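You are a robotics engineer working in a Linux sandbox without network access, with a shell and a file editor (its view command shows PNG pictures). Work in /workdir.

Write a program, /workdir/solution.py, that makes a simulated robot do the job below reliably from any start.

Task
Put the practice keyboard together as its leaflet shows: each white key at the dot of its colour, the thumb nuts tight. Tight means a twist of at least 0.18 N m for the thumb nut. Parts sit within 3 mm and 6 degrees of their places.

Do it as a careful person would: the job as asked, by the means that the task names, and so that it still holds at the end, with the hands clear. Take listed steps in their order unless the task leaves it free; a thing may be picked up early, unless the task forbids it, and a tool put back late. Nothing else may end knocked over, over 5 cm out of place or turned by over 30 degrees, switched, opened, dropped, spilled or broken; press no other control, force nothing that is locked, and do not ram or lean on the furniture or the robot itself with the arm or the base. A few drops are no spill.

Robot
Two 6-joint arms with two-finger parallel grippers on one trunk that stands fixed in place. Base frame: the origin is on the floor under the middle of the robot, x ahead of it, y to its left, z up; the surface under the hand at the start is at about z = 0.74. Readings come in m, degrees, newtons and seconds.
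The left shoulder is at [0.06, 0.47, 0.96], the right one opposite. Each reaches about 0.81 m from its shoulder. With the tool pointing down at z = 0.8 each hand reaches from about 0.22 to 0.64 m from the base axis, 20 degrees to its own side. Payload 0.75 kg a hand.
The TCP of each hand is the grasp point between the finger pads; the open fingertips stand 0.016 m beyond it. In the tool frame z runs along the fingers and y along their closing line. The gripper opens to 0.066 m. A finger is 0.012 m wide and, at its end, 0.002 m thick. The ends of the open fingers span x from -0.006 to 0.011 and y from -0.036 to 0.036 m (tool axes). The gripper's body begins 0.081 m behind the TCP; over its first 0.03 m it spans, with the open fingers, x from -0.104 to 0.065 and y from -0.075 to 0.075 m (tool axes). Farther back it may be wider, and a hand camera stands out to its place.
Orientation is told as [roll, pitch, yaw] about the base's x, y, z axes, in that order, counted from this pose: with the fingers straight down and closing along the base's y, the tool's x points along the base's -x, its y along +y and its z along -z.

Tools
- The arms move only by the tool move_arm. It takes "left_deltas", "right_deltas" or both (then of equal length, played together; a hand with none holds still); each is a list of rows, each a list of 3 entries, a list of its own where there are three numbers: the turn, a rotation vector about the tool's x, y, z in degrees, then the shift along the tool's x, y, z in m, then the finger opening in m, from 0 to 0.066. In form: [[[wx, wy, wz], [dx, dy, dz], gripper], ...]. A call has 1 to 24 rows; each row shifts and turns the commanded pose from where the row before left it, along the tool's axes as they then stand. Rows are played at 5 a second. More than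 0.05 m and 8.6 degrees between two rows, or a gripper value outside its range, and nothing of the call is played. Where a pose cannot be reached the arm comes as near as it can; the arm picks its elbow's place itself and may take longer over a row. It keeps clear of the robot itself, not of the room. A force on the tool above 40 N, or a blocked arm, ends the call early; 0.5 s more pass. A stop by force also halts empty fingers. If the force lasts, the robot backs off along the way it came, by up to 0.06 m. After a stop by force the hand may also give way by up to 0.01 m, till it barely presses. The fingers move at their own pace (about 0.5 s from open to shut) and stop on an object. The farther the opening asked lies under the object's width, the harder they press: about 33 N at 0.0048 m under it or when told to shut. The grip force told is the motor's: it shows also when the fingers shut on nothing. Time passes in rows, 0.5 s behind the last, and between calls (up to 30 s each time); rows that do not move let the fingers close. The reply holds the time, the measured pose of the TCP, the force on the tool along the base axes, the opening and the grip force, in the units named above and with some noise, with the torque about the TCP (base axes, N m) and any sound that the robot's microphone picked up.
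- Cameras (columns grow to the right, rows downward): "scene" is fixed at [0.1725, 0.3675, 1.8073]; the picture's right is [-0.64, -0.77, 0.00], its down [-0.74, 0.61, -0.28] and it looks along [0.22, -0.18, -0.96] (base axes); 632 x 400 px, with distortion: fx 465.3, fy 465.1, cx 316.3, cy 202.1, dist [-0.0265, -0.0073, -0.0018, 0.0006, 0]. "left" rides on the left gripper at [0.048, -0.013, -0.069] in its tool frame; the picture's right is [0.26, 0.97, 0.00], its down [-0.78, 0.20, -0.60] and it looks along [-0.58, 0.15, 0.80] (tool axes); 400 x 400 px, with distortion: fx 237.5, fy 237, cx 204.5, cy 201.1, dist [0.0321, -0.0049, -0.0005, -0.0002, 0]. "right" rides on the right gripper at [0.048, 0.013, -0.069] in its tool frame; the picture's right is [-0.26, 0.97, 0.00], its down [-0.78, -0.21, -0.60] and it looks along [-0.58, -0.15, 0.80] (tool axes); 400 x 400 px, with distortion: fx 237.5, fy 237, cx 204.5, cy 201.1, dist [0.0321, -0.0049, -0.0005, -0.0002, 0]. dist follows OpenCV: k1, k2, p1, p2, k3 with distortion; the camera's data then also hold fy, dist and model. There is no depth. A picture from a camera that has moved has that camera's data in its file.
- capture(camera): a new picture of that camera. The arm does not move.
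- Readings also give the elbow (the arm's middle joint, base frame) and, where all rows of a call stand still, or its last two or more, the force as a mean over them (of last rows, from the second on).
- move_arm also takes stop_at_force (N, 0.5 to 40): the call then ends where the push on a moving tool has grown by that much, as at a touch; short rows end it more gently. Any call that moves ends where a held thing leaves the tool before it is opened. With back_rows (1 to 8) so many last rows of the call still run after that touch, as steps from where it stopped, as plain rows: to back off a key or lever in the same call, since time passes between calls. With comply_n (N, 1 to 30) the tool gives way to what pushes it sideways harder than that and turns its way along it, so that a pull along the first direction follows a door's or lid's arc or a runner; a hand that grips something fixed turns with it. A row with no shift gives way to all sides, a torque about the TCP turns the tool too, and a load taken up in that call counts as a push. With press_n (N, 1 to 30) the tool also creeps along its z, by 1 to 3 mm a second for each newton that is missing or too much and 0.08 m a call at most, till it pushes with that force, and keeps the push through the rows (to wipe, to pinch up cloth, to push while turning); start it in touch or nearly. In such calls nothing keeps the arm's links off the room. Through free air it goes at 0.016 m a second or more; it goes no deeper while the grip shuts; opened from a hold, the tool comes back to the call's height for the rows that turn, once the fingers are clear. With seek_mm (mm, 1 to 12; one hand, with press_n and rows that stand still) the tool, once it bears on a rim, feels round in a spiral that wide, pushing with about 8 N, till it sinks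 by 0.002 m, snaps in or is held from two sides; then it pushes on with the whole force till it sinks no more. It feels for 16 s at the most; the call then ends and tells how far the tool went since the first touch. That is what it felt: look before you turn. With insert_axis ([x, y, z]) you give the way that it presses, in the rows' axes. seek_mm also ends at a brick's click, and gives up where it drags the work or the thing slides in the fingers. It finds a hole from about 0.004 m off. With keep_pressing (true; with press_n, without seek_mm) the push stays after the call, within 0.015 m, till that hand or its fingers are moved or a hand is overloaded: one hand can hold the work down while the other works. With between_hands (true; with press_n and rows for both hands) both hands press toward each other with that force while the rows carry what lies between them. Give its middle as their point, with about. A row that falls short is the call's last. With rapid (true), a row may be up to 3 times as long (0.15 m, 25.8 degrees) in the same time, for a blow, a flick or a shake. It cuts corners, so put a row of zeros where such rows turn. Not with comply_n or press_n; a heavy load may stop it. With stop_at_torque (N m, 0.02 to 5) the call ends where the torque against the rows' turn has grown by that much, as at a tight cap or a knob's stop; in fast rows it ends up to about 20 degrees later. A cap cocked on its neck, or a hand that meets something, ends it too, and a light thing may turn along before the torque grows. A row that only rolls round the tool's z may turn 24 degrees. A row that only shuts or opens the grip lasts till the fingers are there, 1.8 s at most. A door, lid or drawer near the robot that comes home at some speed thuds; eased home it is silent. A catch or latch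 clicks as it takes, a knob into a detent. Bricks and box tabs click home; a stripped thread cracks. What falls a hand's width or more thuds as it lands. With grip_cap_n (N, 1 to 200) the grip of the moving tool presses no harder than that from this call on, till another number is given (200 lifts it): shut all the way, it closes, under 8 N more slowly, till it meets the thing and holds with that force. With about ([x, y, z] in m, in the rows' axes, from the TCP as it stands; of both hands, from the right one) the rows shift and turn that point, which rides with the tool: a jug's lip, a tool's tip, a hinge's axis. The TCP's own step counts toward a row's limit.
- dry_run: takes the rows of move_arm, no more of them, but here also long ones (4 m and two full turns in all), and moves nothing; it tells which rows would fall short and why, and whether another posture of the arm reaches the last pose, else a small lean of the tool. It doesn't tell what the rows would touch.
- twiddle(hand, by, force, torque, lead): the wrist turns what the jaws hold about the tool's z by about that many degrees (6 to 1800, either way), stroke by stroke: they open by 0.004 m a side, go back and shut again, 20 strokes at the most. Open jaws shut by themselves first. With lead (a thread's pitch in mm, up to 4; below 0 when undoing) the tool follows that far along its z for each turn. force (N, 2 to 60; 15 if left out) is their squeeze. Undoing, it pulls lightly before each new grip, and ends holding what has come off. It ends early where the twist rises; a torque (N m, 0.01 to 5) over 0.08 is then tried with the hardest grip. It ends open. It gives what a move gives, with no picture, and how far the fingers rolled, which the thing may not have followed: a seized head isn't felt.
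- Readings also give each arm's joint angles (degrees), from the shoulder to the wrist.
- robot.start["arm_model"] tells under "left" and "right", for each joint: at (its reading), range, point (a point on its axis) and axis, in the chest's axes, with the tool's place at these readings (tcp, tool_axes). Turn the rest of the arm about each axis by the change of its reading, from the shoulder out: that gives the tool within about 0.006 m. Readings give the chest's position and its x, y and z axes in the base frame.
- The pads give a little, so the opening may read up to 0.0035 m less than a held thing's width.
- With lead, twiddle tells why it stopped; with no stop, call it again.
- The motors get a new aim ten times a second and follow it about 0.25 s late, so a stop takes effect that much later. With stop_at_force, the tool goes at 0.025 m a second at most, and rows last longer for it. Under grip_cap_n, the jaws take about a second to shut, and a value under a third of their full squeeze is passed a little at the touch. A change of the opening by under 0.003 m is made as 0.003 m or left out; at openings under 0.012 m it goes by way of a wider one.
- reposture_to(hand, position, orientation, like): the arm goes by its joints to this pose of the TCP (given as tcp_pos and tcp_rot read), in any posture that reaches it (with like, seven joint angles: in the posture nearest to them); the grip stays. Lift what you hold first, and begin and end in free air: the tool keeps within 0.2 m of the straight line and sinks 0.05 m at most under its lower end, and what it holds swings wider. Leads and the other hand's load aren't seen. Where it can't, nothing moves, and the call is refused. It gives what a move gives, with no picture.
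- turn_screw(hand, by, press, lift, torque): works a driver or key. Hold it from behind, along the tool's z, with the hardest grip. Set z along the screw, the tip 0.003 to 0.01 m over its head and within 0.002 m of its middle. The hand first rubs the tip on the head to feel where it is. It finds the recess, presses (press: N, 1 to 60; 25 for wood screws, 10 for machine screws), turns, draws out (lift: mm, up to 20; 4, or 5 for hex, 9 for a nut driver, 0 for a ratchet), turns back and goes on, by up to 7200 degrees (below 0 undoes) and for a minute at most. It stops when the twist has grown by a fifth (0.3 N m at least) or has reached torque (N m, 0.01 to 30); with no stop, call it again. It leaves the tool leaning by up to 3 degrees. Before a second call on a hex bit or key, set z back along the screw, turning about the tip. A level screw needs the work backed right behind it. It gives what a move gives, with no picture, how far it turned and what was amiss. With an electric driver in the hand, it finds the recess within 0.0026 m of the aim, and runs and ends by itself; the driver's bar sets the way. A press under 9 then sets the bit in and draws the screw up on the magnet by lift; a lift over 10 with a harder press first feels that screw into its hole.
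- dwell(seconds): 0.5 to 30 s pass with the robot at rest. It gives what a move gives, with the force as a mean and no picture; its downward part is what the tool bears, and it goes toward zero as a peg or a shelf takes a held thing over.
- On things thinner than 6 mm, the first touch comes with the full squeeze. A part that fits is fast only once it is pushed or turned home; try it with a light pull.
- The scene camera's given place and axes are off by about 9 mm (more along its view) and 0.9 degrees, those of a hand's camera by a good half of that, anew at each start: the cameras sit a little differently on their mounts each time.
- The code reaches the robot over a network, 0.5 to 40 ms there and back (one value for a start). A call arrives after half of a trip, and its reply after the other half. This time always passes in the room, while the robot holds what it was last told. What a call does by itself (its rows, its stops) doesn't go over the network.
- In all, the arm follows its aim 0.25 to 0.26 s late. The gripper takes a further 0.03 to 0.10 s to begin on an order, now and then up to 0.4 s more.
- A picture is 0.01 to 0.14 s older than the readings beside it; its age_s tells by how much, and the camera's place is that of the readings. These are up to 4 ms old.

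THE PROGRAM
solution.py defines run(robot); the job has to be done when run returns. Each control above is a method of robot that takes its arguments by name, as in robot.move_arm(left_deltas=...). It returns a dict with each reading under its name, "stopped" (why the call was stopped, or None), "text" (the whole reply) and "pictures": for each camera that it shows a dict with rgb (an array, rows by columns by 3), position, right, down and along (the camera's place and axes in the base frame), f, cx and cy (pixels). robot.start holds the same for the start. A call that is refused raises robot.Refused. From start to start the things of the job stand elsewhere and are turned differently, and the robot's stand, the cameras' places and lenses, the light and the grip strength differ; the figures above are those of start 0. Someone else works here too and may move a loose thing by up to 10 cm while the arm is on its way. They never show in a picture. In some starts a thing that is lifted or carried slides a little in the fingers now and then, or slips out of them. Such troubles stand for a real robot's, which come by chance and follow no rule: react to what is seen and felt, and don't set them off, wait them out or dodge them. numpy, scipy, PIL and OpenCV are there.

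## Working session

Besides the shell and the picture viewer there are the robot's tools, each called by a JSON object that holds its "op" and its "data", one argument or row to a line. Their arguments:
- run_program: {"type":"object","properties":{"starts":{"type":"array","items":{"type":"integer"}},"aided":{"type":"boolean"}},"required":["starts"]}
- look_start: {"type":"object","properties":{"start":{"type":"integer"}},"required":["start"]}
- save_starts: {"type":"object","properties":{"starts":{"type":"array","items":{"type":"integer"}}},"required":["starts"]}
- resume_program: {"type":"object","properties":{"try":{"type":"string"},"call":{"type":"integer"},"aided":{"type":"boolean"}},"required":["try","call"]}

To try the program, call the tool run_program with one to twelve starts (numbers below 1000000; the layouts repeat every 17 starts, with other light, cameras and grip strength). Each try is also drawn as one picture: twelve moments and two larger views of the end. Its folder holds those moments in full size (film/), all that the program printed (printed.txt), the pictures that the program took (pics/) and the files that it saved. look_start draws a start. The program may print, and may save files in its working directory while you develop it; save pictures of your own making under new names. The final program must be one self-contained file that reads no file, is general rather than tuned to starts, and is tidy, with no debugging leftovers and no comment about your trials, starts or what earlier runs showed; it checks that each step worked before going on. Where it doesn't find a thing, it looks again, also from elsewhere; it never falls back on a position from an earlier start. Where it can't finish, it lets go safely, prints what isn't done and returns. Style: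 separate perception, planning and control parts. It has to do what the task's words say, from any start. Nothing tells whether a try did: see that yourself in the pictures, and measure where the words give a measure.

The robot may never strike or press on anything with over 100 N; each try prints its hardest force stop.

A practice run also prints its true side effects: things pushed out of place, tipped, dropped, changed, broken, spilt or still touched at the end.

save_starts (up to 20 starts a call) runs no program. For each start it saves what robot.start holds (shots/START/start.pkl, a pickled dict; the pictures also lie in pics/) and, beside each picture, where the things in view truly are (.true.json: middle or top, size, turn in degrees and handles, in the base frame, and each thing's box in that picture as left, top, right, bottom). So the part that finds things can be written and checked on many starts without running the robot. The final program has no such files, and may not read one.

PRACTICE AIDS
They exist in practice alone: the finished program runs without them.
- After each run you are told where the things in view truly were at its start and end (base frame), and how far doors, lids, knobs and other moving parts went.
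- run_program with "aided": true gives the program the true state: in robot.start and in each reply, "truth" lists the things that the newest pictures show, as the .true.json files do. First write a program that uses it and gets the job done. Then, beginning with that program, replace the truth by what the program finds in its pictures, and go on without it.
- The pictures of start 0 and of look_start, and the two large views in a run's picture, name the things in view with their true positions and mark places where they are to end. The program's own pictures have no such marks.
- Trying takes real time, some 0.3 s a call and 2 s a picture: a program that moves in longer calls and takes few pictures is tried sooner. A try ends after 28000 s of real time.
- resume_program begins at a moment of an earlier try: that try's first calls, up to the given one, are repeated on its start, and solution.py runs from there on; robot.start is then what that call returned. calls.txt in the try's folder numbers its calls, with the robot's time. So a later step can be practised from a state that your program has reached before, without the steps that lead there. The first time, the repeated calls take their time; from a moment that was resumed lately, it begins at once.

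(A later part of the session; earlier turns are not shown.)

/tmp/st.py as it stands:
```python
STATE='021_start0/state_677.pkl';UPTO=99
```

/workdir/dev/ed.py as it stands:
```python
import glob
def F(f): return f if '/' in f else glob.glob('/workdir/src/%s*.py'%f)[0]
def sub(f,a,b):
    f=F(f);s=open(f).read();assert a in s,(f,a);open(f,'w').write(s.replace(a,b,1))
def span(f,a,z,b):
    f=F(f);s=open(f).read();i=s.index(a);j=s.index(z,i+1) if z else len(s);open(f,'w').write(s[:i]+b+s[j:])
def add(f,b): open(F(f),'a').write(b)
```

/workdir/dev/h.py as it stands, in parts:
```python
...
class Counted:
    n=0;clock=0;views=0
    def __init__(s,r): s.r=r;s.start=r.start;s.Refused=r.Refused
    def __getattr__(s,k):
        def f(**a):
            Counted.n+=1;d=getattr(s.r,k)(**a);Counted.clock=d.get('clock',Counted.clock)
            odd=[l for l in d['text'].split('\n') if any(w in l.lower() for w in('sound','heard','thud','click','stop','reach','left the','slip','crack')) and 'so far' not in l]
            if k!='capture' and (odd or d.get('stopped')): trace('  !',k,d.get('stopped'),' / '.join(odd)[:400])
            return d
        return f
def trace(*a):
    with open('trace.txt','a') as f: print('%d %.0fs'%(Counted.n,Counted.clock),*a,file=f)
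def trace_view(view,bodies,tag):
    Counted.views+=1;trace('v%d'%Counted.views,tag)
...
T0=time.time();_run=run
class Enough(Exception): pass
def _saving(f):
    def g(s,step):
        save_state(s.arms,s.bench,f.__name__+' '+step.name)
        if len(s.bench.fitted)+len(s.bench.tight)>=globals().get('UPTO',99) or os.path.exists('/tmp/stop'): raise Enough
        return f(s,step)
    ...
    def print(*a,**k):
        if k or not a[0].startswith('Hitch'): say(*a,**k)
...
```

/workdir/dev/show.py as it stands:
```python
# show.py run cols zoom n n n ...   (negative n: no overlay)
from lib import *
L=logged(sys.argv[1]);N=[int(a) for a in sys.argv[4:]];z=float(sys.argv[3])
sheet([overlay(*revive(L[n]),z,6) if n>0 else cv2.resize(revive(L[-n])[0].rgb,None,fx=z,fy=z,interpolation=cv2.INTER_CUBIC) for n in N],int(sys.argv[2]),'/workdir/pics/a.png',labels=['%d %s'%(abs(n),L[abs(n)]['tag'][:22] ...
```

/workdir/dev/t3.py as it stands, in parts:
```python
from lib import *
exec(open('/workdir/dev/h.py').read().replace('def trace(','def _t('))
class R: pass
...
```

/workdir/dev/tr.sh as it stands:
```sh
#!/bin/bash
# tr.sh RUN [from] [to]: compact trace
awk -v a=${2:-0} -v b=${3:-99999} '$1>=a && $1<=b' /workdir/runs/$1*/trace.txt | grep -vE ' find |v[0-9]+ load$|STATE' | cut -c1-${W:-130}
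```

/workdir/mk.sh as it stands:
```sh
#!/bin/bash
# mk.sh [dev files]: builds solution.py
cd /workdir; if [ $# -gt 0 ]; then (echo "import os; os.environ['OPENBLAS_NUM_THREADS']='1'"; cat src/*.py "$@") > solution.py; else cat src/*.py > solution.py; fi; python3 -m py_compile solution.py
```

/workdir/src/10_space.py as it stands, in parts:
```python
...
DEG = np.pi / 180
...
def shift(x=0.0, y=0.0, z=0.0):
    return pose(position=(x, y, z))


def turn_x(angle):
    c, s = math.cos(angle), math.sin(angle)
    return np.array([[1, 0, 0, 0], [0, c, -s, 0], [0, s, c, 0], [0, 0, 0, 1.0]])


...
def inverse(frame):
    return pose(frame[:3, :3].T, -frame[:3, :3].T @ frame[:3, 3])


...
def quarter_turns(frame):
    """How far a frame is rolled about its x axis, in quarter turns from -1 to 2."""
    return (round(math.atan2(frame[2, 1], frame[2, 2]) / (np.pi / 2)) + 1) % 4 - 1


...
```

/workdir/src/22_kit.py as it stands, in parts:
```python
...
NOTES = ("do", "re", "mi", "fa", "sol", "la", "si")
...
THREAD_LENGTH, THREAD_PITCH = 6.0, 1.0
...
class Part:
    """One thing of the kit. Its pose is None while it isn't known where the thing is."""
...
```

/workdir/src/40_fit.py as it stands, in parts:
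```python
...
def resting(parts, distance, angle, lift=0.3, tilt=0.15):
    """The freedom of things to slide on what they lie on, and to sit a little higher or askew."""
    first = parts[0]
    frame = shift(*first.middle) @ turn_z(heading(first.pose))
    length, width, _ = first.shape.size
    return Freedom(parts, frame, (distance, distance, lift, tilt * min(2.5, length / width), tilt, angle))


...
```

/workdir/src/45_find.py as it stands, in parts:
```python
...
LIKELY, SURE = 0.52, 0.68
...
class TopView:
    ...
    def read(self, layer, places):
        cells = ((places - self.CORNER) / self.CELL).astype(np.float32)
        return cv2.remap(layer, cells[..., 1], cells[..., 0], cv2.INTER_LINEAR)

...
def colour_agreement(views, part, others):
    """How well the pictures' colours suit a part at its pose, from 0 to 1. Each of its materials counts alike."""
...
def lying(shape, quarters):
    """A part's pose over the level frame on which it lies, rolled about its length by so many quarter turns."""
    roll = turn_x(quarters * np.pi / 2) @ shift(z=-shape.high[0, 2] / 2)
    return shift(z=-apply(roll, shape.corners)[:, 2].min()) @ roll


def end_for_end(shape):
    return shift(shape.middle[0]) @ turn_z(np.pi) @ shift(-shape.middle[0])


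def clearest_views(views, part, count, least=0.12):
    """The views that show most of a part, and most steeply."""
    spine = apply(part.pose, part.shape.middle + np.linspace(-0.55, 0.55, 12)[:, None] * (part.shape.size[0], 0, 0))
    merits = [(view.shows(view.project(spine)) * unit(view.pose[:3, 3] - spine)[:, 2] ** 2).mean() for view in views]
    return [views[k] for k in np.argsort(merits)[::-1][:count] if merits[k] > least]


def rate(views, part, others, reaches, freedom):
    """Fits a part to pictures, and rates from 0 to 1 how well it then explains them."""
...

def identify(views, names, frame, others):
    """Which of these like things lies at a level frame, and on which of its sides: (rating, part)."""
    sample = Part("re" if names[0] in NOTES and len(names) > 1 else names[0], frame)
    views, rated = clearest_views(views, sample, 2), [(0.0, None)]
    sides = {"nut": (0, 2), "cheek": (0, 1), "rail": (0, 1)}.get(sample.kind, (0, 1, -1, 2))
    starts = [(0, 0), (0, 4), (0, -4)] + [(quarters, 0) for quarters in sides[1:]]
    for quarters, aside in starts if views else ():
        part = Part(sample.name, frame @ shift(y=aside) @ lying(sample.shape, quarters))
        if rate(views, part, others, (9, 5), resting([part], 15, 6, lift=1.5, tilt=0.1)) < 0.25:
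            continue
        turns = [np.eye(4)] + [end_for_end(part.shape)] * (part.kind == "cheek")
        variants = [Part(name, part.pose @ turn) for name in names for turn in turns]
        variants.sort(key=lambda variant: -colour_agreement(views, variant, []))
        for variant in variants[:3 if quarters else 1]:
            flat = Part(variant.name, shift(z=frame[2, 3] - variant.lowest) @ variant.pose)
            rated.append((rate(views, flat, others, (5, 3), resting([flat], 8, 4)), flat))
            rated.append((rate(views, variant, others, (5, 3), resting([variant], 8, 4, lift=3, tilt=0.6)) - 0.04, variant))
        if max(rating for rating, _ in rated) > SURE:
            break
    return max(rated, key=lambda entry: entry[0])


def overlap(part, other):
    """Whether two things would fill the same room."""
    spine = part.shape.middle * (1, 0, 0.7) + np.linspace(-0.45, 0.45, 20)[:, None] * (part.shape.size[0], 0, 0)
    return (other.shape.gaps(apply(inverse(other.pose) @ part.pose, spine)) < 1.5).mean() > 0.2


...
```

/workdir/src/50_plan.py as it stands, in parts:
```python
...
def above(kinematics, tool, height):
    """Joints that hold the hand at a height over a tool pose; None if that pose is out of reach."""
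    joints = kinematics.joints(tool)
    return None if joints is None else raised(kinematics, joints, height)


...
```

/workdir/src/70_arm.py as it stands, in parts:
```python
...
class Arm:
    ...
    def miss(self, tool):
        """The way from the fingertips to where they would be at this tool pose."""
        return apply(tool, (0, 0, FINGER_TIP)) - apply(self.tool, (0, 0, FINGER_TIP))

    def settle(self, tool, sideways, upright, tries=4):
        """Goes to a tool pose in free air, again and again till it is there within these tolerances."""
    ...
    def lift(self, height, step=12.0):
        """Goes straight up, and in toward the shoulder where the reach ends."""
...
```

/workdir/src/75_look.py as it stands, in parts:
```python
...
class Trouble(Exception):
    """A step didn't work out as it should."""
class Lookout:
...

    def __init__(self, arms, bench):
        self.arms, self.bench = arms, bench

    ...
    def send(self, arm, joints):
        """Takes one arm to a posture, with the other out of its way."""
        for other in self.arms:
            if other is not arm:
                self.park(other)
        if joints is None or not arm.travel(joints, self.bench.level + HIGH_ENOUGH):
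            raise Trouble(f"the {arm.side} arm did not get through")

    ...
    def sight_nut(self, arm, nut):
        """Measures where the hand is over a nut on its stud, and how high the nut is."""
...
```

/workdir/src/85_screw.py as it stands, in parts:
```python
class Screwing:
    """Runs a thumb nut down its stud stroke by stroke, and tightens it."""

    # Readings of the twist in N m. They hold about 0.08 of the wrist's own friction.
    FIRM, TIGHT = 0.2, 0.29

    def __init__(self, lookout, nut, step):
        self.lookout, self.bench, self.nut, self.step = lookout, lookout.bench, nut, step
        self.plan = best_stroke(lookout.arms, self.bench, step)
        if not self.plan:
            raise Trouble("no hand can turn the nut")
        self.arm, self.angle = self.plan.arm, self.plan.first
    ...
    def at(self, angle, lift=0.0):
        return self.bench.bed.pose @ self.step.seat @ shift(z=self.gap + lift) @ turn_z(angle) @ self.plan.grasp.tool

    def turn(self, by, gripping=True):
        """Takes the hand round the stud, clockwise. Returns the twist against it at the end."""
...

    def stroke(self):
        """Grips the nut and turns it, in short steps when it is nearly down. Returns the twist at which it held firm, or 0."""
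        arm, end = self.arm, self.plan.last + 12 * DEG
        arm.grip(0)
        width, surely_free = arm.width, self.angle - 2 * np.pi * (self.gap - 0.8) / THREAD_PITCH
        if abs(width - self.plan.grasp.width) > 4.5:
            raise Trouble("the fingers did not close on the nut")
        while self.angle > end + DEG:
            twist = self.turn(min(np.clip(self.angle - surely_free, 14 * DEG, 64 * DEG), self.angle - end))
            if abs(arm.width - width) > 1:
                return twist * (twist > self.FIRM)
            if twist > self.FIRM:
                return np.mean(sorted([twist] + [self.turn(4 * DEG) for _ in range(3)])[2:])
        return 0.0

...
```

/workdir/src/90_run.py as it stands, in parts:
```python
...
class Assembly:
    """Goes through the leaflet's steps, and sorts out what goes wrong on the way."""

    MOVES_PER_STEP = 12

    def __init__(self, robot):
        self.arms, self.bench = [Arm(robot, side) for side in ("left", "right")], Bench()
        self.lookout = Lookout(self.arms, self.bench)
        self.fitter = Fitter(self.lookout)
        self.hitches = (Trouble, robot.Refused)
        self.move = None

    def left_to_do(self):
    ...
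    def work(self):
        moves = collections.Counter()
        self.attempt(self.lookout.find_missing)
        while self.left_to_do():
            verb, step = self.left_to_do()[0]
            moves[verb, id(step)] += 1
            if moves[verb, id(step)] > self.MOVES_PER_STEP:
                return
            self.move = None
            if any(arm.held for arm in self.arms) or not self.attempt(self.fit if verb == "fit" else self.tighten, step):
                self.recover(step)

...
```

```bash
cd /workdir/dev; python3 - <<'EOF'
from ed import *
sub('/workdir/dev/h.py',"            Counted.n+=1;","            if time.time()-T0>60*globals().get('LIMIT',20) or os.path.exists('/tmp/stop'): trace('TIME LIMIT');raise Enough\n            Counted.n+=1;")
sub('/workdir/dev/h.py',"def trace(*a):\n","def trace(*a):\n    Counted.hitches+=a[0]=='HITCH'\n")
sub('/workdir/dev/h.py',"n=0;clock=0;","n=0;hitches=0;clock=0;")
sub('/workdir/dev/h.py',"        if len(s.bench.fitted)+len(s.bench.tight)>=globals().get('UPTO',99) or os.path.exists('/tmp/stop'): raise Enough","        done=len(s.bench.fitted)+len(s.bench.tight)\n        if done>getattr(Counted,'done',-1): Counted.done=done;Counted.hitches=0\n        if done>=globals().get('UPTO',99) or Counted.hitches>=globals().get('HITCHES',4): print('dev stop at',step.name);raise Enough")
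EOF
cat > rs.sh <<'EOF'
#!/bin/bash
# rs.sh RUNDIR CALL UPTO LIMIT_MINUTES [driver]: builds solution.py to resume
cd /workdir; ls runs/$1/state_$2.pkl && echo "STATE='$1/state_$2.pkl';UPTO=$3;LIMIT=$4" > /tmp/st.py && ./mk.sh dev/h.py /tmp/st.py dev/${5:-x8}.py; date
EOF
cat > full.sh <<'EOF'
#!/bin/bash
# full.sh UPTO LIMIT_MINUTES [HITCHES]: builds solution.py with the harness for whole tries
cd /workdir; echo "UPTO=$1;LIMIT=$2;HITCHES=${3:-4}" > /tmp/st.py && ./mk.sh dev/h.py /tmp/st.py; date
EOF
chmod +x *.sh; cd ..
grep -E 'STATE|END' runs/027_start0/trace.txt | cut -c1-80; W=110 dev/tr.sh 027 779 880 | grep -vE 'stroke'; grep -i -E 'crack|thud|!' runs/027_start0/trace.txt | cut -c1-140 | head
```

```text
677 0s STATE fit nut real 0 cpu 1 rss 100
705 1022s STATE tighten nut real 62 cpu 3 rss 169
1079 1630s STATE tighten nut real 1768 cpu 23 rss 186
1140 1721s STATE tighten nut real 1982 cpu 28 rss 186
1199 1810s STATE tighten nut real 2197 cpu 34 rss 186
1262 1909s STATE tighten nut real 2451 cpu 39 rss 186
1422 2188s STATE tighten nut real 3280 cpu 49 rss 186
1495 2314s STATE tighten nut real 3577 cpu 54 rss 186
1549 2381s STATE fit nut real 3758 cpu 58 rss 186
1578 2417s STATE tighten nut real 3810 cpu 59 rss 186
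1712 2686s STATE tighten nut real 4527 cpu 74 rss 195
1766 2776s STATE tighten nut real 4768 cpu 80 rss 195
1875 2969s STATE tighten nut real 5331 cpu 88 rss 195
1942 3091s STATE tighten nut real 5661 cpu 94 rss 196
2409 3795s STATE tighten nut real 7886 cpu 130 rss 196
2514 3980s STATE tighten nut real 8473 cpu 139 rss 196
2617 4165s STATE tighten nut real 9055 cpu 148 rss 196
2671 4260s STATE tighten nut real 9344 cpu 153 rss 196
3331 5240s STATE tighten nut real 11898 cpu 204 rss 196
4041 6324s STATE tighten nut real 14701 cpu 257 rss 196
4725 7370s STATE tighten nut real 17927 cpu 313 rss 196
5429 8446s END real 20916 cpu 367
779 1186s v22 nut 0.85 all 0.69 (50.7 98.1 70.7 | 0.0 -0.1 0.0)
781 1190s   turn 64 0.09 [-0.18, -0.05, 0.09] 24.8 [-0.6 -0.7 -0.9]
782 1193s   turn 64 0.03 [0.19, 0.22, 0.02] 24.8 [-1.  -0.6 -0.5]
783 1195s   turn 44 0.07 [-0.18, -0.02, 0.07] 24.8 [-1.  -0.2 -0.6]
784 1200s   turn -172 -0.01 [0.04, -0.05, -0.01] 39.7 [-0.7 -0.7 -0.2]
785 1200s v23 nut 0.84 all 0.70 (50.9 98.0 70.6 | 0.0 -0.0 0.0)
787 1204s   turn 64 0.04 [-0.19, 0.02, 0.04] 24.4 [-0.5 -0.6 -0.4]
788 1207s   turn 64 0.39 [0.07, 0.27, 0.38] 24.4 [-0.6 -0.5 -0.3]
789 1208s   turn 4 0.3 [0.04, 0.24, 0.29] 24.4 [-0.4 -0.3 -0.2]
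790 1209s   turn 4 0.48 [0.01, 0.0, 0.48] 24.6 [-0.5 -0.3  0. ]
791 1210s   turn 4 0.34 [0.26, 0.21, 0.33] 24.8 [-0.4 -0.2  0.3]
792 1215s   turn -140 0.02 [0.01, 0.15, 0.01] 39.7 [ 0.4 -0.1  0.6]
793 1215s v24 nut 0.82 all 0.69 (50.7 98.1 70.0 | 0.0 -0.0 0.0)
795 1218s   turn 64 0.18 [-0.02, 0.22, 0.17] 24.8 [-1.   0.6 -0.2]
796 1221s   turn 64 0.07 [0.11, 0.26, 0.06] 24.6 [-0.1 -0.2  0.2]
797 1223s   turn 44 0.37 [0.08, 0.17, 0.36] 24.8 [-0.6 -0.5  0.6]
798 1224s   turn 4 0.3 [0.02, 0.05, 0.3] 25.0 [ 0.3 -0.4  0.6]
799 1225s   turn 4 0.24 [-0.05, 0.05, 0.24] 25.0 [-0.3 -0.5  0.6]
800 1226s   turn 4 0.13 [0.1, 0.09, 0.13] 24.8 [-0.8 -0.6  0.5]
802 1232s   turn -184 -0.01 [-0.03, 0.1, -0.01] 39.9 [ 0.4 -0.5  0.1]
803 1232s v25 nut 0.83 all 0.68 (50.7 98.0 69.9 | 0.0 -0.0 0.0)
805 1236s   turn 64 0.17 [0.03, 0.19, 0.16] 24.8 [-0.9  0.5 -0.1]
806 1239s   turn 64 0.15 [-0.09, -0.08, 0.15] 24.6 [0.4 0.7 0.3]
807 1241s   turn 44 0.38 [0.04, 0.05, 0.38] 24.8 [-1.1 -0.2  0.8]
808 1242s   turn 4 0.28 [-0.04, -0.22, 0.29] 25.0 [-0.7 -0.2  0.7]
809 1243s   turn 4 0.33 [0.0, 0.04, 0.33] 25.0 [-1.  -0.2  0.5]
810 1244s   turn 4 0.16 [-0.01, -0.22, 0.17] 24.8 [-0.  -0.3  0.2]
812 1250s   turn -184 -0.04 [0.03, -0.07, -0.04] 39.9 [-0.1 -0.2 -0.6]
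813 1250s v26 nut 0.82 all 0.69 (50.8 98.1 69.9 | 0.0 -0.0 0.0)
815 1254s   turn 64 0.21 [0.01, 0.07, 0.21] 25.0 [-0.8  0.3 -0.7]
816 1255s   turn 4 0.12 [-0.09, -0.03, 0.12] 24.6 [-1.   0.7 -0.3]
817 1256s   turn 4 0.12 [-0.01, -0.09, 0.12] 24.4 [-1.   1.1 -0. ]
818 1257s   turn 4 0.26 [-0.12, 0.15, 0.25] 24.4 [-0.7  1.  -0.2]
819 1260s   turn -76 -0.08 [0.03, -0.01, -0.08] 40.3 [ 0.2  0.4 -0.7]
820 1260s v27 nut 0.82 all 0.69 (50.8 98.0 70.0 | 0.0 -0.0 -0.0)
822 1264s   turn 64 0.22 [0.03, 0.19, 0.21] 25.0 [-1.2  0.7  0. ]
823 1264s   turn 4 0.14 [-0.06, -0.12, 0.15] 24.8 [-1.   0.5  0.1]
824 1265s   turn 4 0.14 [0.04, -0.11, 0.15] 24.4 [-0.9  0.5  0.2]
825 1266s   turn 4 0.27 [0.0, -0.04, 0.27] 24.4 [-1.   0.6  0.1]
826 1270s   turn -76 -0.01 [0.0, 0.05, -0.01] 40.3 [-0.3  0.8 -1.2]
827 1270s v28 nut 0.83 all 0.70 (50.9 98.0 70.5 | 0.0 -0.0 -0.0)
829 1274s   turn 64 0.18 [0.06, 0.16, 0.17] 25.0 [-1.1  0.4  0.1]
830 1276s   turn 64 0.17 [-0.04, 0.05, 0.17] 24.8 [-1.1 -0.3  0.4]
831 1279s   turn 44 0.43 [-0.03, -0.18, 0.44] 24.6 [-1.5 -0.3  0.9]
832 1280s   turn 4 0.34 [-0.16, -0.21, 0.35] 24.8 [-0.5 -0.1  1.2]
833 1280s   turn 4 0.34 [-0.12, -0.16, 0.35] 25.0 [-0.2 -0.1  1.1]
834 1281s   turn 4 0.14 [0.02, -0.2, 0.15] 25.0 [-0.2 -0.1  0.9]
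836 1288s   turn -184 -0.04 [-0.03, -0.16, -0.03] 39.9 [-0.   0.3  0.2]
837 1288s v29 nut 0.84 all 0.69 (50.9 98.1 70.3 | 0.0 -0.0 0.0)
839 1292s   turn 64 0.21 [0.01, 0.27, 0.2] 25.0 [-1.1  0.4  0.4]
840 1292s   turn 4 0.18 [-0.13, -0.11, 0.19] 24.8 [-0.8 -0.2  0.3]
841 1293s   turn 4 0.05 [0.05, 0.25, 0.04] 24.6 [-0.7 -0.4  0.5]
842 1294s   turn 4 0.17 [0.15, 0.17, 0.16] 24.4 [-0.7 -0.3  0.5]
843 1298s   turn -76 -0.04 [0.05, 0.01, -0.04] 40.3 [-0.8  0.  -0.4]
844 1298s v30 nut 0.83 all 0.71 (50.8 98.1 70.4 | 0.0 -0.0 0.0)
846 1301s   turn 64 0.3 [-0.05, 0.16, 0.29] 25.0 [-0.8 -0.5  0.7]
847 1302s   turn 4 0.18 [-0.12, -0.11, 0.19] 24.8 [-0.6 -0.9  0.7]
848 1303s   turn 4 0.12 [-0.02, 0.16, 0.11] 24.6 [-0.5 -0.6  0.6]
849 1304s   turn 4 0.23 [0.06, 0.26, 0.22] 24.4 [-0.9 -0.1  0.5]
850 1307s   turn -76 -0.01 [-0.02, 0.09, -0.01] 40.3 [ 0.  -0.2  0.2]
851 1307s v31 nut 0.84 all 0.70 (50.8 98.1 69.9 | 0.0 -0.0 0.0)
853 1311s   turn 64 0.28 [-0.04, 0.0, 0.28] 25.0 [-0.7 -0.2  0.9]
854 1312s   turn 4 0.18 [-0.12, -0.18, 0.19] 24.8 [-0.7 -0.2  0.8]
855 1313s   turn 4 0.03 [0.01, 0.04, 0.03] 24.6 [-0.7 -0.2  0.8]
856 1314s   turn 4 0.18 [0.01, 0.24, 0.17] 24.4 [-0.6 -0.9  0.9]
857 1317s   turn -76 -0.06 [0.07, 0.1, -0.07] 40.3 [-0.4 -0.3 -0.3]
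858 1317s v32 nut 0.84 all 0.69 (50.8 98.0 70.1 | 0.0 -0.0 -0.0)
860 1321s   turn 64 0.28 [0.01, 0.18, 0.27] 25.0 [-0.5 -0.7  0.8]
861 1322s   turn 4 0.2 [-0.05, 0.08, 0.2] 24.8 [-0.5 -0.6  0.8]
862 1322s   turn 4 0.02 [-0.01, -0.17, 0.03] 24.6 [-0.7 -0.2  1.1]
863 1323s   turn 4 0.25 [-0.04, -0.03, 0.25] 24.4 [-0.7  0.1  0.7]
864 1327s   turn -76 -0.0 [0.01, -0.08, 0.0] 40.3 [-0.6 -0.9  0.9]
865 1327s v33 nut 0.82 all 0.70 (50.8 98.0 69.8 | -0.0 -0.0 0.0)
867 1330s   turn 64 0.2 [-0.01, -0.05, 0.2] 25.0 [-0.6  0.2  1.1]
868 1333s   turn 64 0.16 [-0.03, -0.1, 0.17] 24.8 [-0.4 -0.2  1.4]
869 1335s   turn 37 0.16 [0.16, 0.21, 0.15] 24.4 [-0.3 -0.3  1.1]
870 1336s   turn 7 0.4 [-0.09, -0.16, 0.41] 24.6 [-0.1 -0.2  1. ]
871 1337s   turn 4 0.38 [0.13, 0.24, 0.37] 24.8 [-0.3 -0.3  1.3]
872 1338s   turn 4 0.33 [-0.06, -0.18, 0.34] 24.8 [ 0.1 -0.2  1.2]
873 1339s   turn 4 0.16 [-0.16, -0.11, 0.17] 25.0 [-0.1 -0.3  1.2]
875 1345s   turn -184 0.01 [0.01, 0.17, 0.0] 39.9 [-0.  -0.7  0.4]
876 1345s v34 nut 0.83 all 0.69 (50.8 98.2 69.9 | -0.0 -0.0 0.0)
878 1349s   turn 64 0.28 [0.0, 0.1, 0.28] 25.0 [-0.2 -1.6  1.2]
879 1350s   turn 4 0.14 [-0.02, -0.18, 0.15] 24.8 [-0.4 -1.6  1.4]
880 1351s   turn 4 0.11 [0.1, 0.19, 0.1] 24.6 [-0.6 -0.8  1.1]
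```

```bash
cd /workdir; grep ' stroke ' runs/027_start0/trace.txt | awk '{a[int((NR-1)/30)]=a[int((NR-1)/30)] " " int($4*100); g[int((NR-1)/30)]=$6} END{for(i=0;i<22;i+=3) print g[i],":",a[i]}'; python3 dev/show.py 027 3 1.3 23 -28 -60
```

```text
1.44 :  0 0 0 0 0 0 0 0 0 0 0 0 44 34 36 24 24 39 20 27 23 26 39 21 26 22 24 25 23 22
1.69 :  30 27 26 32 32 31 0 0 0 0 0 0 0 0 0 0 0 0 0 28 33 34 34 31 38 32 32 38 32 33
1.68 :  25 28 24 26 28 26 27 31 26 30 33 33 27 28 32 31 30 30 32 28 33 36 31 31 31 28 32 32 35 30
1.62 :  23 20 21 22 19 19 40 20 22 24 18 21 21 21 23 19 23 21 24 22 25 41 19 21 19 20 25 21 22 22
1.4 :  43 21 21 20 20 18 18 20 18 18 24 21 44 35 39 22 22 26 39 20 22 39 19 22 17 20 24 22 20 22
1.47 :  37 19 19 20 21 21 20 19 18 17 20 22 38 19 19 44 37 17 20 19 20 40 20 18 21 17 17 36 44 18
1.29 :  19 23 19 19 39 17 40 22 24 21 20 19 43 19 17 22 21 41 20 21 24 40 15 17 18 20 21 21 17 19
 : 
```

View /workdir/pics/a.png

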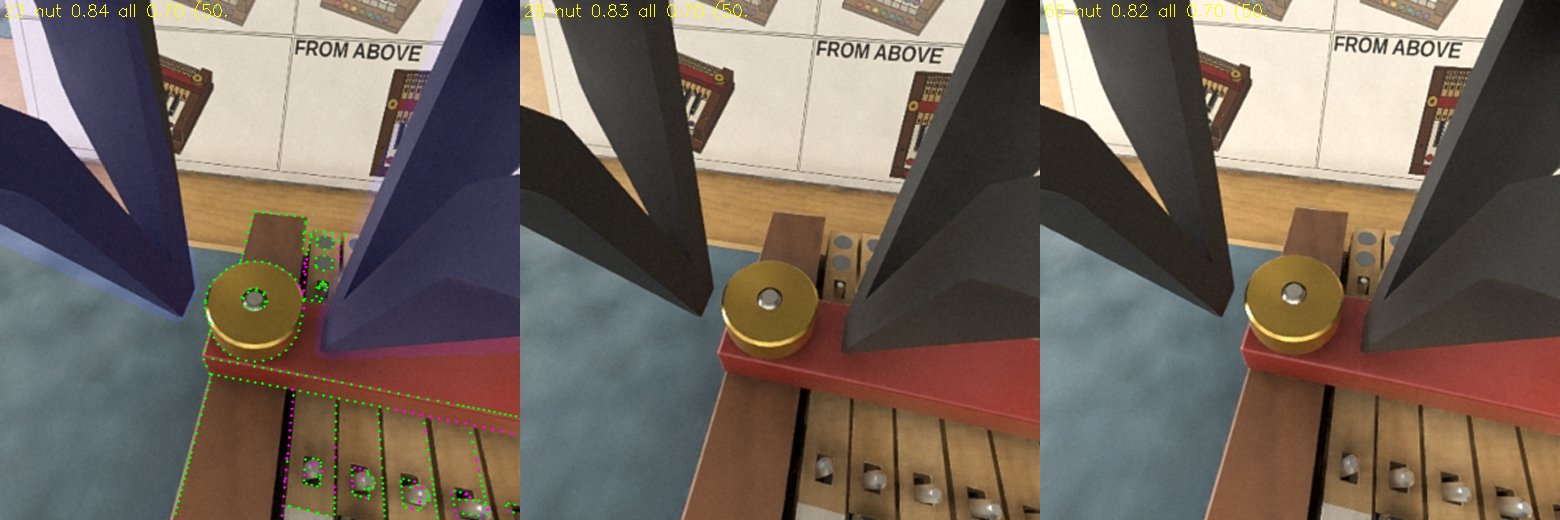

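```bash
cd /workdir/dev; python3 - <<'EOF'
from ed import *
span('85','    # Readings of the twist','    def __init__','''    # The twist in N m that has to be read: 0.18 for the nut, and the rest for the wrist's own friction.
    TIGHT = 0.28

''')
span('85','    def stroke(self)',None,'''    def stroke(self, feeling):
        """Grips the nut, turns it, and goes back. Returns the greatest twist that was read.

        Pads that slip round a tight nut catch on its ribs, so a feeling stroke ends in short steps from one rib to the next.
        """
        arm, width, steps = self.arm, self.plan.grasp.width, [4.3 * DEG] * 7 * feeling
        arm.opening = 0
        twists = [self.turn(step) for step in [self.angle - self.plan.last - sum(steps)] + steps]
        if abs(arm.width - width) > 5:
            raise Trouble("the fingers have lost the nut")
        arm.opening = width + 14
        self.turn(self.angle - self.plan.first, gripping=False)
        return max(twists)

    def tighten(self):
        """Returns once the nut is down and has twice held against enough twist."""
        arm, held, idle = self.arm, 0, 0.0
        arm.opening = self.plan.grasp.width + 14
        self.lookout.send(arm, above(arm.kinematics, self.at(self.angle), 28))
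        self.lookout.sight_nut(arm, self.nut)
        mark = self.gap
        while held < 2 or self.gap > 3.5:
            if idle > 3:
                raise Trouble("the nut does not go down tight")
            if np.linalg.norm(arm.miss(self.at(self.angle))) > 1.7 and not arm.settle(self.at(self.angle), 1.5, 1.7):
                raise Trouble("the fingers do not get down to the nut")
            twist = self.stroke(feeling=bool(held or idle > 0.9 or self.gap < 1.5))
            held += twist > self.TIGHT
            self.lookout.sight_nut(arm, self.nut)
            idle += (self.plan.first - self.plan.last) / (2 * np.pi)
            if self.gap < mark - THREAD_PITCH / 3:
                mark, idle = self.gap, 0.0
            trace("stroke", round(twist, 2), "gap", round(self.gap, 2))
        arm.lift(40)
''')
sub('90','    MOVES_PER_STEP = 12\n','    MOST_MOVES = {"fit": 12, "tighten": 4}\n')
sub('90','self.MOVES_PER_STEP','self.MOST_MOVES[verb]')
EOF
awk '$1>=1578 && $1<=1712' ../runs/027_start0/trace.txt | grep -E 'SCREW|turn [0-9]' | awk '{printf "%s ", $5}'; echo; (VERB=1 python3 s1.py 4 | grep -E 'rail|slack' & python3 s1.py 11; wait)
```

```text
(1.9 0.04 -0.09 -0.05 0.03 -0.1 -0.05 0.01 -0.05 -0.06 0.01 -0.1 -0.08 -0.01 -0.11 0.04 0.04 -0.08 0.02 0.04 -0.08 -0.05 0.02 -0.1 0.1 0.02 -0.15 -0.02 0.03 -0.04 -0.05 -0.01 -0.11 -0.05 -0.01 -0.13 -0.07 -0.03 0.17 0.06 0.29 0.19 0.19 0.09 0.33 0.25 0.19 0.16 0.33 0.26 0.25 0.19 0.34 0.25 0.25 0.17 0.25 0.29 0.24 0.15 0.28 0.38 0.24 0.2 0.23 0.33 0.21 0.17 (1.9 
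find rail 0.97 0.51 rail (226.0 -13.5 747.3 | -0.0 -0.0 95.1)
find rail 0.93 0.47 rail (227.1 -25.3 747.3 | 0.0 -0.0 -84.7)
find rail 0.86 0.43 rail (223.1 18.4 747.3 | -0.0 -0.0 -84.8)
find rail 0.83 0.44 rail (233.6 -56.4 756.3 | -0.1 0.0 95.2)
find rail 0.78 0.4 rail (222.2 29.7 747.4 | 0.0 0.0 95.1)
find rail 0.97 0.52 rail (225.9 -11.5 746.1 | 0.0 -0.0 95.1)
find rail 0.93 0.46 rail (230.6 -23.0 755.0 | -0.0 -0.0 -85.0)
find rail 0.86 0.44 rail (223.3 16.0 746.1 | -0.0 -0.0 -84.7)
find rail 0.83 0.44 rail (233.6 -53.9 755.1 | -0.1 0.0 95.3)
find rail 0.81 0.41 rail (222.0 31.1 746.1 | 0.0 0.0 95.2)
18 bed 5,4,-2/1; fa 4,4,-2/0; la 2,4,-2/0; mi 2,3,-2/0; si 3,4,-2/1; do 2,5,-2/1; sol 3,3,-2/1; re 4,4,-2/1; sharp 7,4,-2/0; sharp 7,4,-2/1; sharp 6,4,-2/1; sharp 7,3,-2/1; sharp 7,4,-2/1; cheek 11,3,-2/1; cheek 8,3,-2/1; nut[ 323. -229.  754.]; nut[ 296. -379.  754.]; rail 2,2,-10/-1
slack [0.36 0.51 0.32 0.07 0.08 0.08] time 5.7 19.0
11 left 12 [1.01 1.01 1.05]
11 right 12 [0.85 0.84 0.86]
mat [ 228.  476.  228. -390.  564. -390.  564.  476.]
18 bed -2,-2,0/0; la 0,-2,-0/-0; re -0,-2,-0/-0; fa -1,-2,-0/-0; do 1,-1,-0/0; si -0,-2,-0/0; sol -0,-2,-0/-0; mi 0,-1,-1/-175 T90; sharp -3,-3,-0/0; sharp -2,-2,-0/0; sharp -2,-2,-0/0; sharp -2,-2,-0/0; sharp -3,-3,-0/0; cheek -3,-2,-0/-0; cheek -4,-3,-0/-1; rail -0,0,-0/-180; nut[ 256. -193.  756.]; nut[ 262. -346.  756.]
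slack [0.31 0.26 0.32 0.07 0.08 0.06] time 7.8 20.3
```

```bash
cd /workdir/dev; python3 - <<'EOF'
from ed import *
span('45','def identify(','def overlap(','''def identify(views, names, frame, others):
    """Which of these like things lies at a level frame, and how: flat, on another of its sides or propped up. (rating, part)"""
    sample = Part("re" if names[0] in NOTES and len(names) > 1 else names[0], frame)
    views, rated, middle = clearest_views(views, sample, 3), [(0.0, None)], shift(*sample.shape.middle)
    sides = {"nut": (2,), "cheek": (1,), "rail": (1,)}.get(sample.kind, (1, -1, 2))
    level = [shift(y=aside) for aside in (0, 4, -4)] + [lying(sample.shape, quarters) for quarters in sides]
    propped = [shift(z=4) @ middle @ turn_x(roll * DEG) @ inverse(middle) for roll in (0, 18, -18)]
    for start, flat in [(start, True) for start in level] + [(start, False) for start in propped] if views else ():
        part = Part(sample.name, frame @ start)
        if rate(views, part, others, (9, 5), resting([part], 15, 6, *((1.5, 0.1) if flat else (9, 4)))) < 0.25:
            continue
        turns = [np.eye(4)] + [end_for_end(part.shape)] * (part.kind == "cheek")
        variants = [Part(name, part.pose @ turn) for name in names for turn in turns]
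        variants.sort(key=lambda variant: -colour_agreement(views, variant, []))
        for variant in variants[:3 if quarter_turns(start) else 1]:
            if flat:
                lowered = Part(variant.name, shift(z=frame[2, 3] - variant.lowest) @ variant.pose)
                rated.append((rate(views, lowered, others, (5, 3), resting([lowered], 8, 4)), lowered))
            freedom = resting([variant], 8, 4, *((3, 0.6) if flat else (6, 3)))
            rated.append((rate(views, variant, others, (5, 3), freedom) - 0.04, variant))
        if max(rating for rating, _ in rated) > SURE:
            break
    return max(rated, key=lambda entry: entry[0])


''')
EOF
(VERB=1 timeout 250 python3 s1.py 4 7 0 | grep -E 'find rail|^1[0-9]|slack' & timeout 250 python3 s1.py 11 2 1| grep -E '^1[0-9] bed|slack'; wait)
```

```text
find rail 0.97 0.6 rail (227.9 -13.2 752.9 | -16.5 3.1 96.2)
find rail 0.93 0.56 rail (227.5 -25.2 747.4 | 17.0 -0.1 -84.8)
find rail 0.86 0.52 rail (222.7 21.6 748.5 | 15.9 -3.6 -83.4)
find rail 0.83 0.5 rail (231.5 -58.6 752.0 | -17.5 1.9 95.7)
find rail 0.78 0.45 rail (223.7 34.6 752.0 | -16.9 2.7 96.0)
18 bed 5,4,-2/1; fa 4,4,-2/0; la 2,4,-2/0; mi 2,3,-2/0; si 4,4,-2/1; do 2,5,-2/1; sol 3,3,-2/1; re 4,3,-2/1; sharp 7,4,-2/0; sharp 7,4,-2/1; sharp 6,4,-2/1; sharp 7,3,-2/1; sharp 7,4,-2/1; cheek 11,3,-2/1; cheek 8,3,-2/1; rail 4,1,-3/0 T17; nut[ 323. -229.  754.]; nut[ 296. -379.  754.]
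slack [0.36 0.51 0.32 0.07 0.08 0.08] time 6.2 16.9
find rail 0.97 0.74 rail (348.2 363.7 756.6 | 0.0 0.0 82.4)
18 bed 2,4,1/0; sol 1,5,1/0; fa 2,5,1/0; re 2,5,1/0; la 0,5,1/1; si 2,5,1/1; do 0,6,1/1; mi -0,4,1/0; sharp 5,4,1/1; sharp 5,4,1/1; sharp 5,5,1/1; sharp 6,4,1/1; cheek 7,3,1/1; cheek 6,4,1/1; rail 0,4,1/0; nut[ 409. -226.  757.]; nut[ 351. -206.  757.]; sharp 5,5,1/1
slack [0.32 0.42 0.55 0.13 0.12 0.09] time 6.8 28.9
find rail 0.99 0.72 rail (236.1 361.1 759.6 | -0.0 0.1 -94.5)
18 bed -4,-0,2/-0; do -1,1,2/-0; fa -2,-0,1/-1; re -2,-1,2/-0; mi -0,-1,2/-1; la -1,-0,2/-0; si -2,-0,2/-0; sol -2,-1,2/-0; sharp -5,-1,2/-0; sharp -5,-1,2/-0; sharp -5,-1,2/-0; sharp -5,-1,2/-0; sharp -5,-1,2/0; cheek -5,-1,2/-0; cheek -1,-2,-6/-1; rail -2,1,2/179; nut[ 283. -162.  758.]; nut[299.  -5. 758.]
slack [0.34 0.32 0.25 0.04 0.08 0.07] time 5.2 13.6
18 bed -2,-2,0/0; la 0,-2,-0/-0; re -0,-2,-0/-0; fa -1,-2,-0/-0; do 1,-1,-0/0; si -0,-2,-0/0; sol -0,-2,-0/-0; mi 1,-2,-1/-175 T89; sharp -3,-3,-0/0; sharp -2,-2,-0/0; sharp -2,-2,-0/0; sharp -2,-2,-0/0; sharp -3,-3,-0/0; cheek -3,-2,-0/-0; cheek -4,-3,-0/-1; rail -0,0,-0/-180; nut[ 256. -193.  756.]; nut[ 262. -346.  756.]
slack [0.3  0.26 0.32 0.07 0.08 0.06] time 8.6 28.5
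18 bed 3,-2,1/-0; do 5,-1,1/-0; mi 5,-3,1/-1; la 5,-2,1/-1; sol 4,-2,1/-1; fa 3,-2,1/-1; si 4,-2,1/-1; re 3,-2,1/-1; sharp 2,-2,1/-0; sharp 1,-2,1/-0; sharp 2,-2,1/-0; sharp 2,-2,1/-0; sharp 2,-2,1/-0; cheek 0,-2,1/-0; cheek 1,-3,1/-0; rail 3,-0,1/180; nut[ 386. -289.  757.]; nut[ 437. -128.  757.]
slack [0.33 0.31 0.25 0.06 0.07 0.06] time 7.9 24.5
18 bed -4,-2,4/-1; la -0,-2,4/-1; do -1,-2,4/-1; sol -1,-3,4/-1; si -2,-2,4/-1; re -2,-3,4/-1; mi 1,-1,4/-1; fa -2,-2,4/-1; sharp -6,-3,4/-1; sharp -7,-4,4/-1; sharp -7,-4,4/-1; sharp -5,-4,4/-1; sharp -6,-3,4/-1; cheek -9,-3,4/-1; cheek -8,-4,4/-1; rail -3,-0,4/-0; nut[ 315. -188.  760.]; nut[324. -75. 760.]
slack [0.32 0.45 0.39 0.13 0.12 0.06] time 6.8 20.8
```

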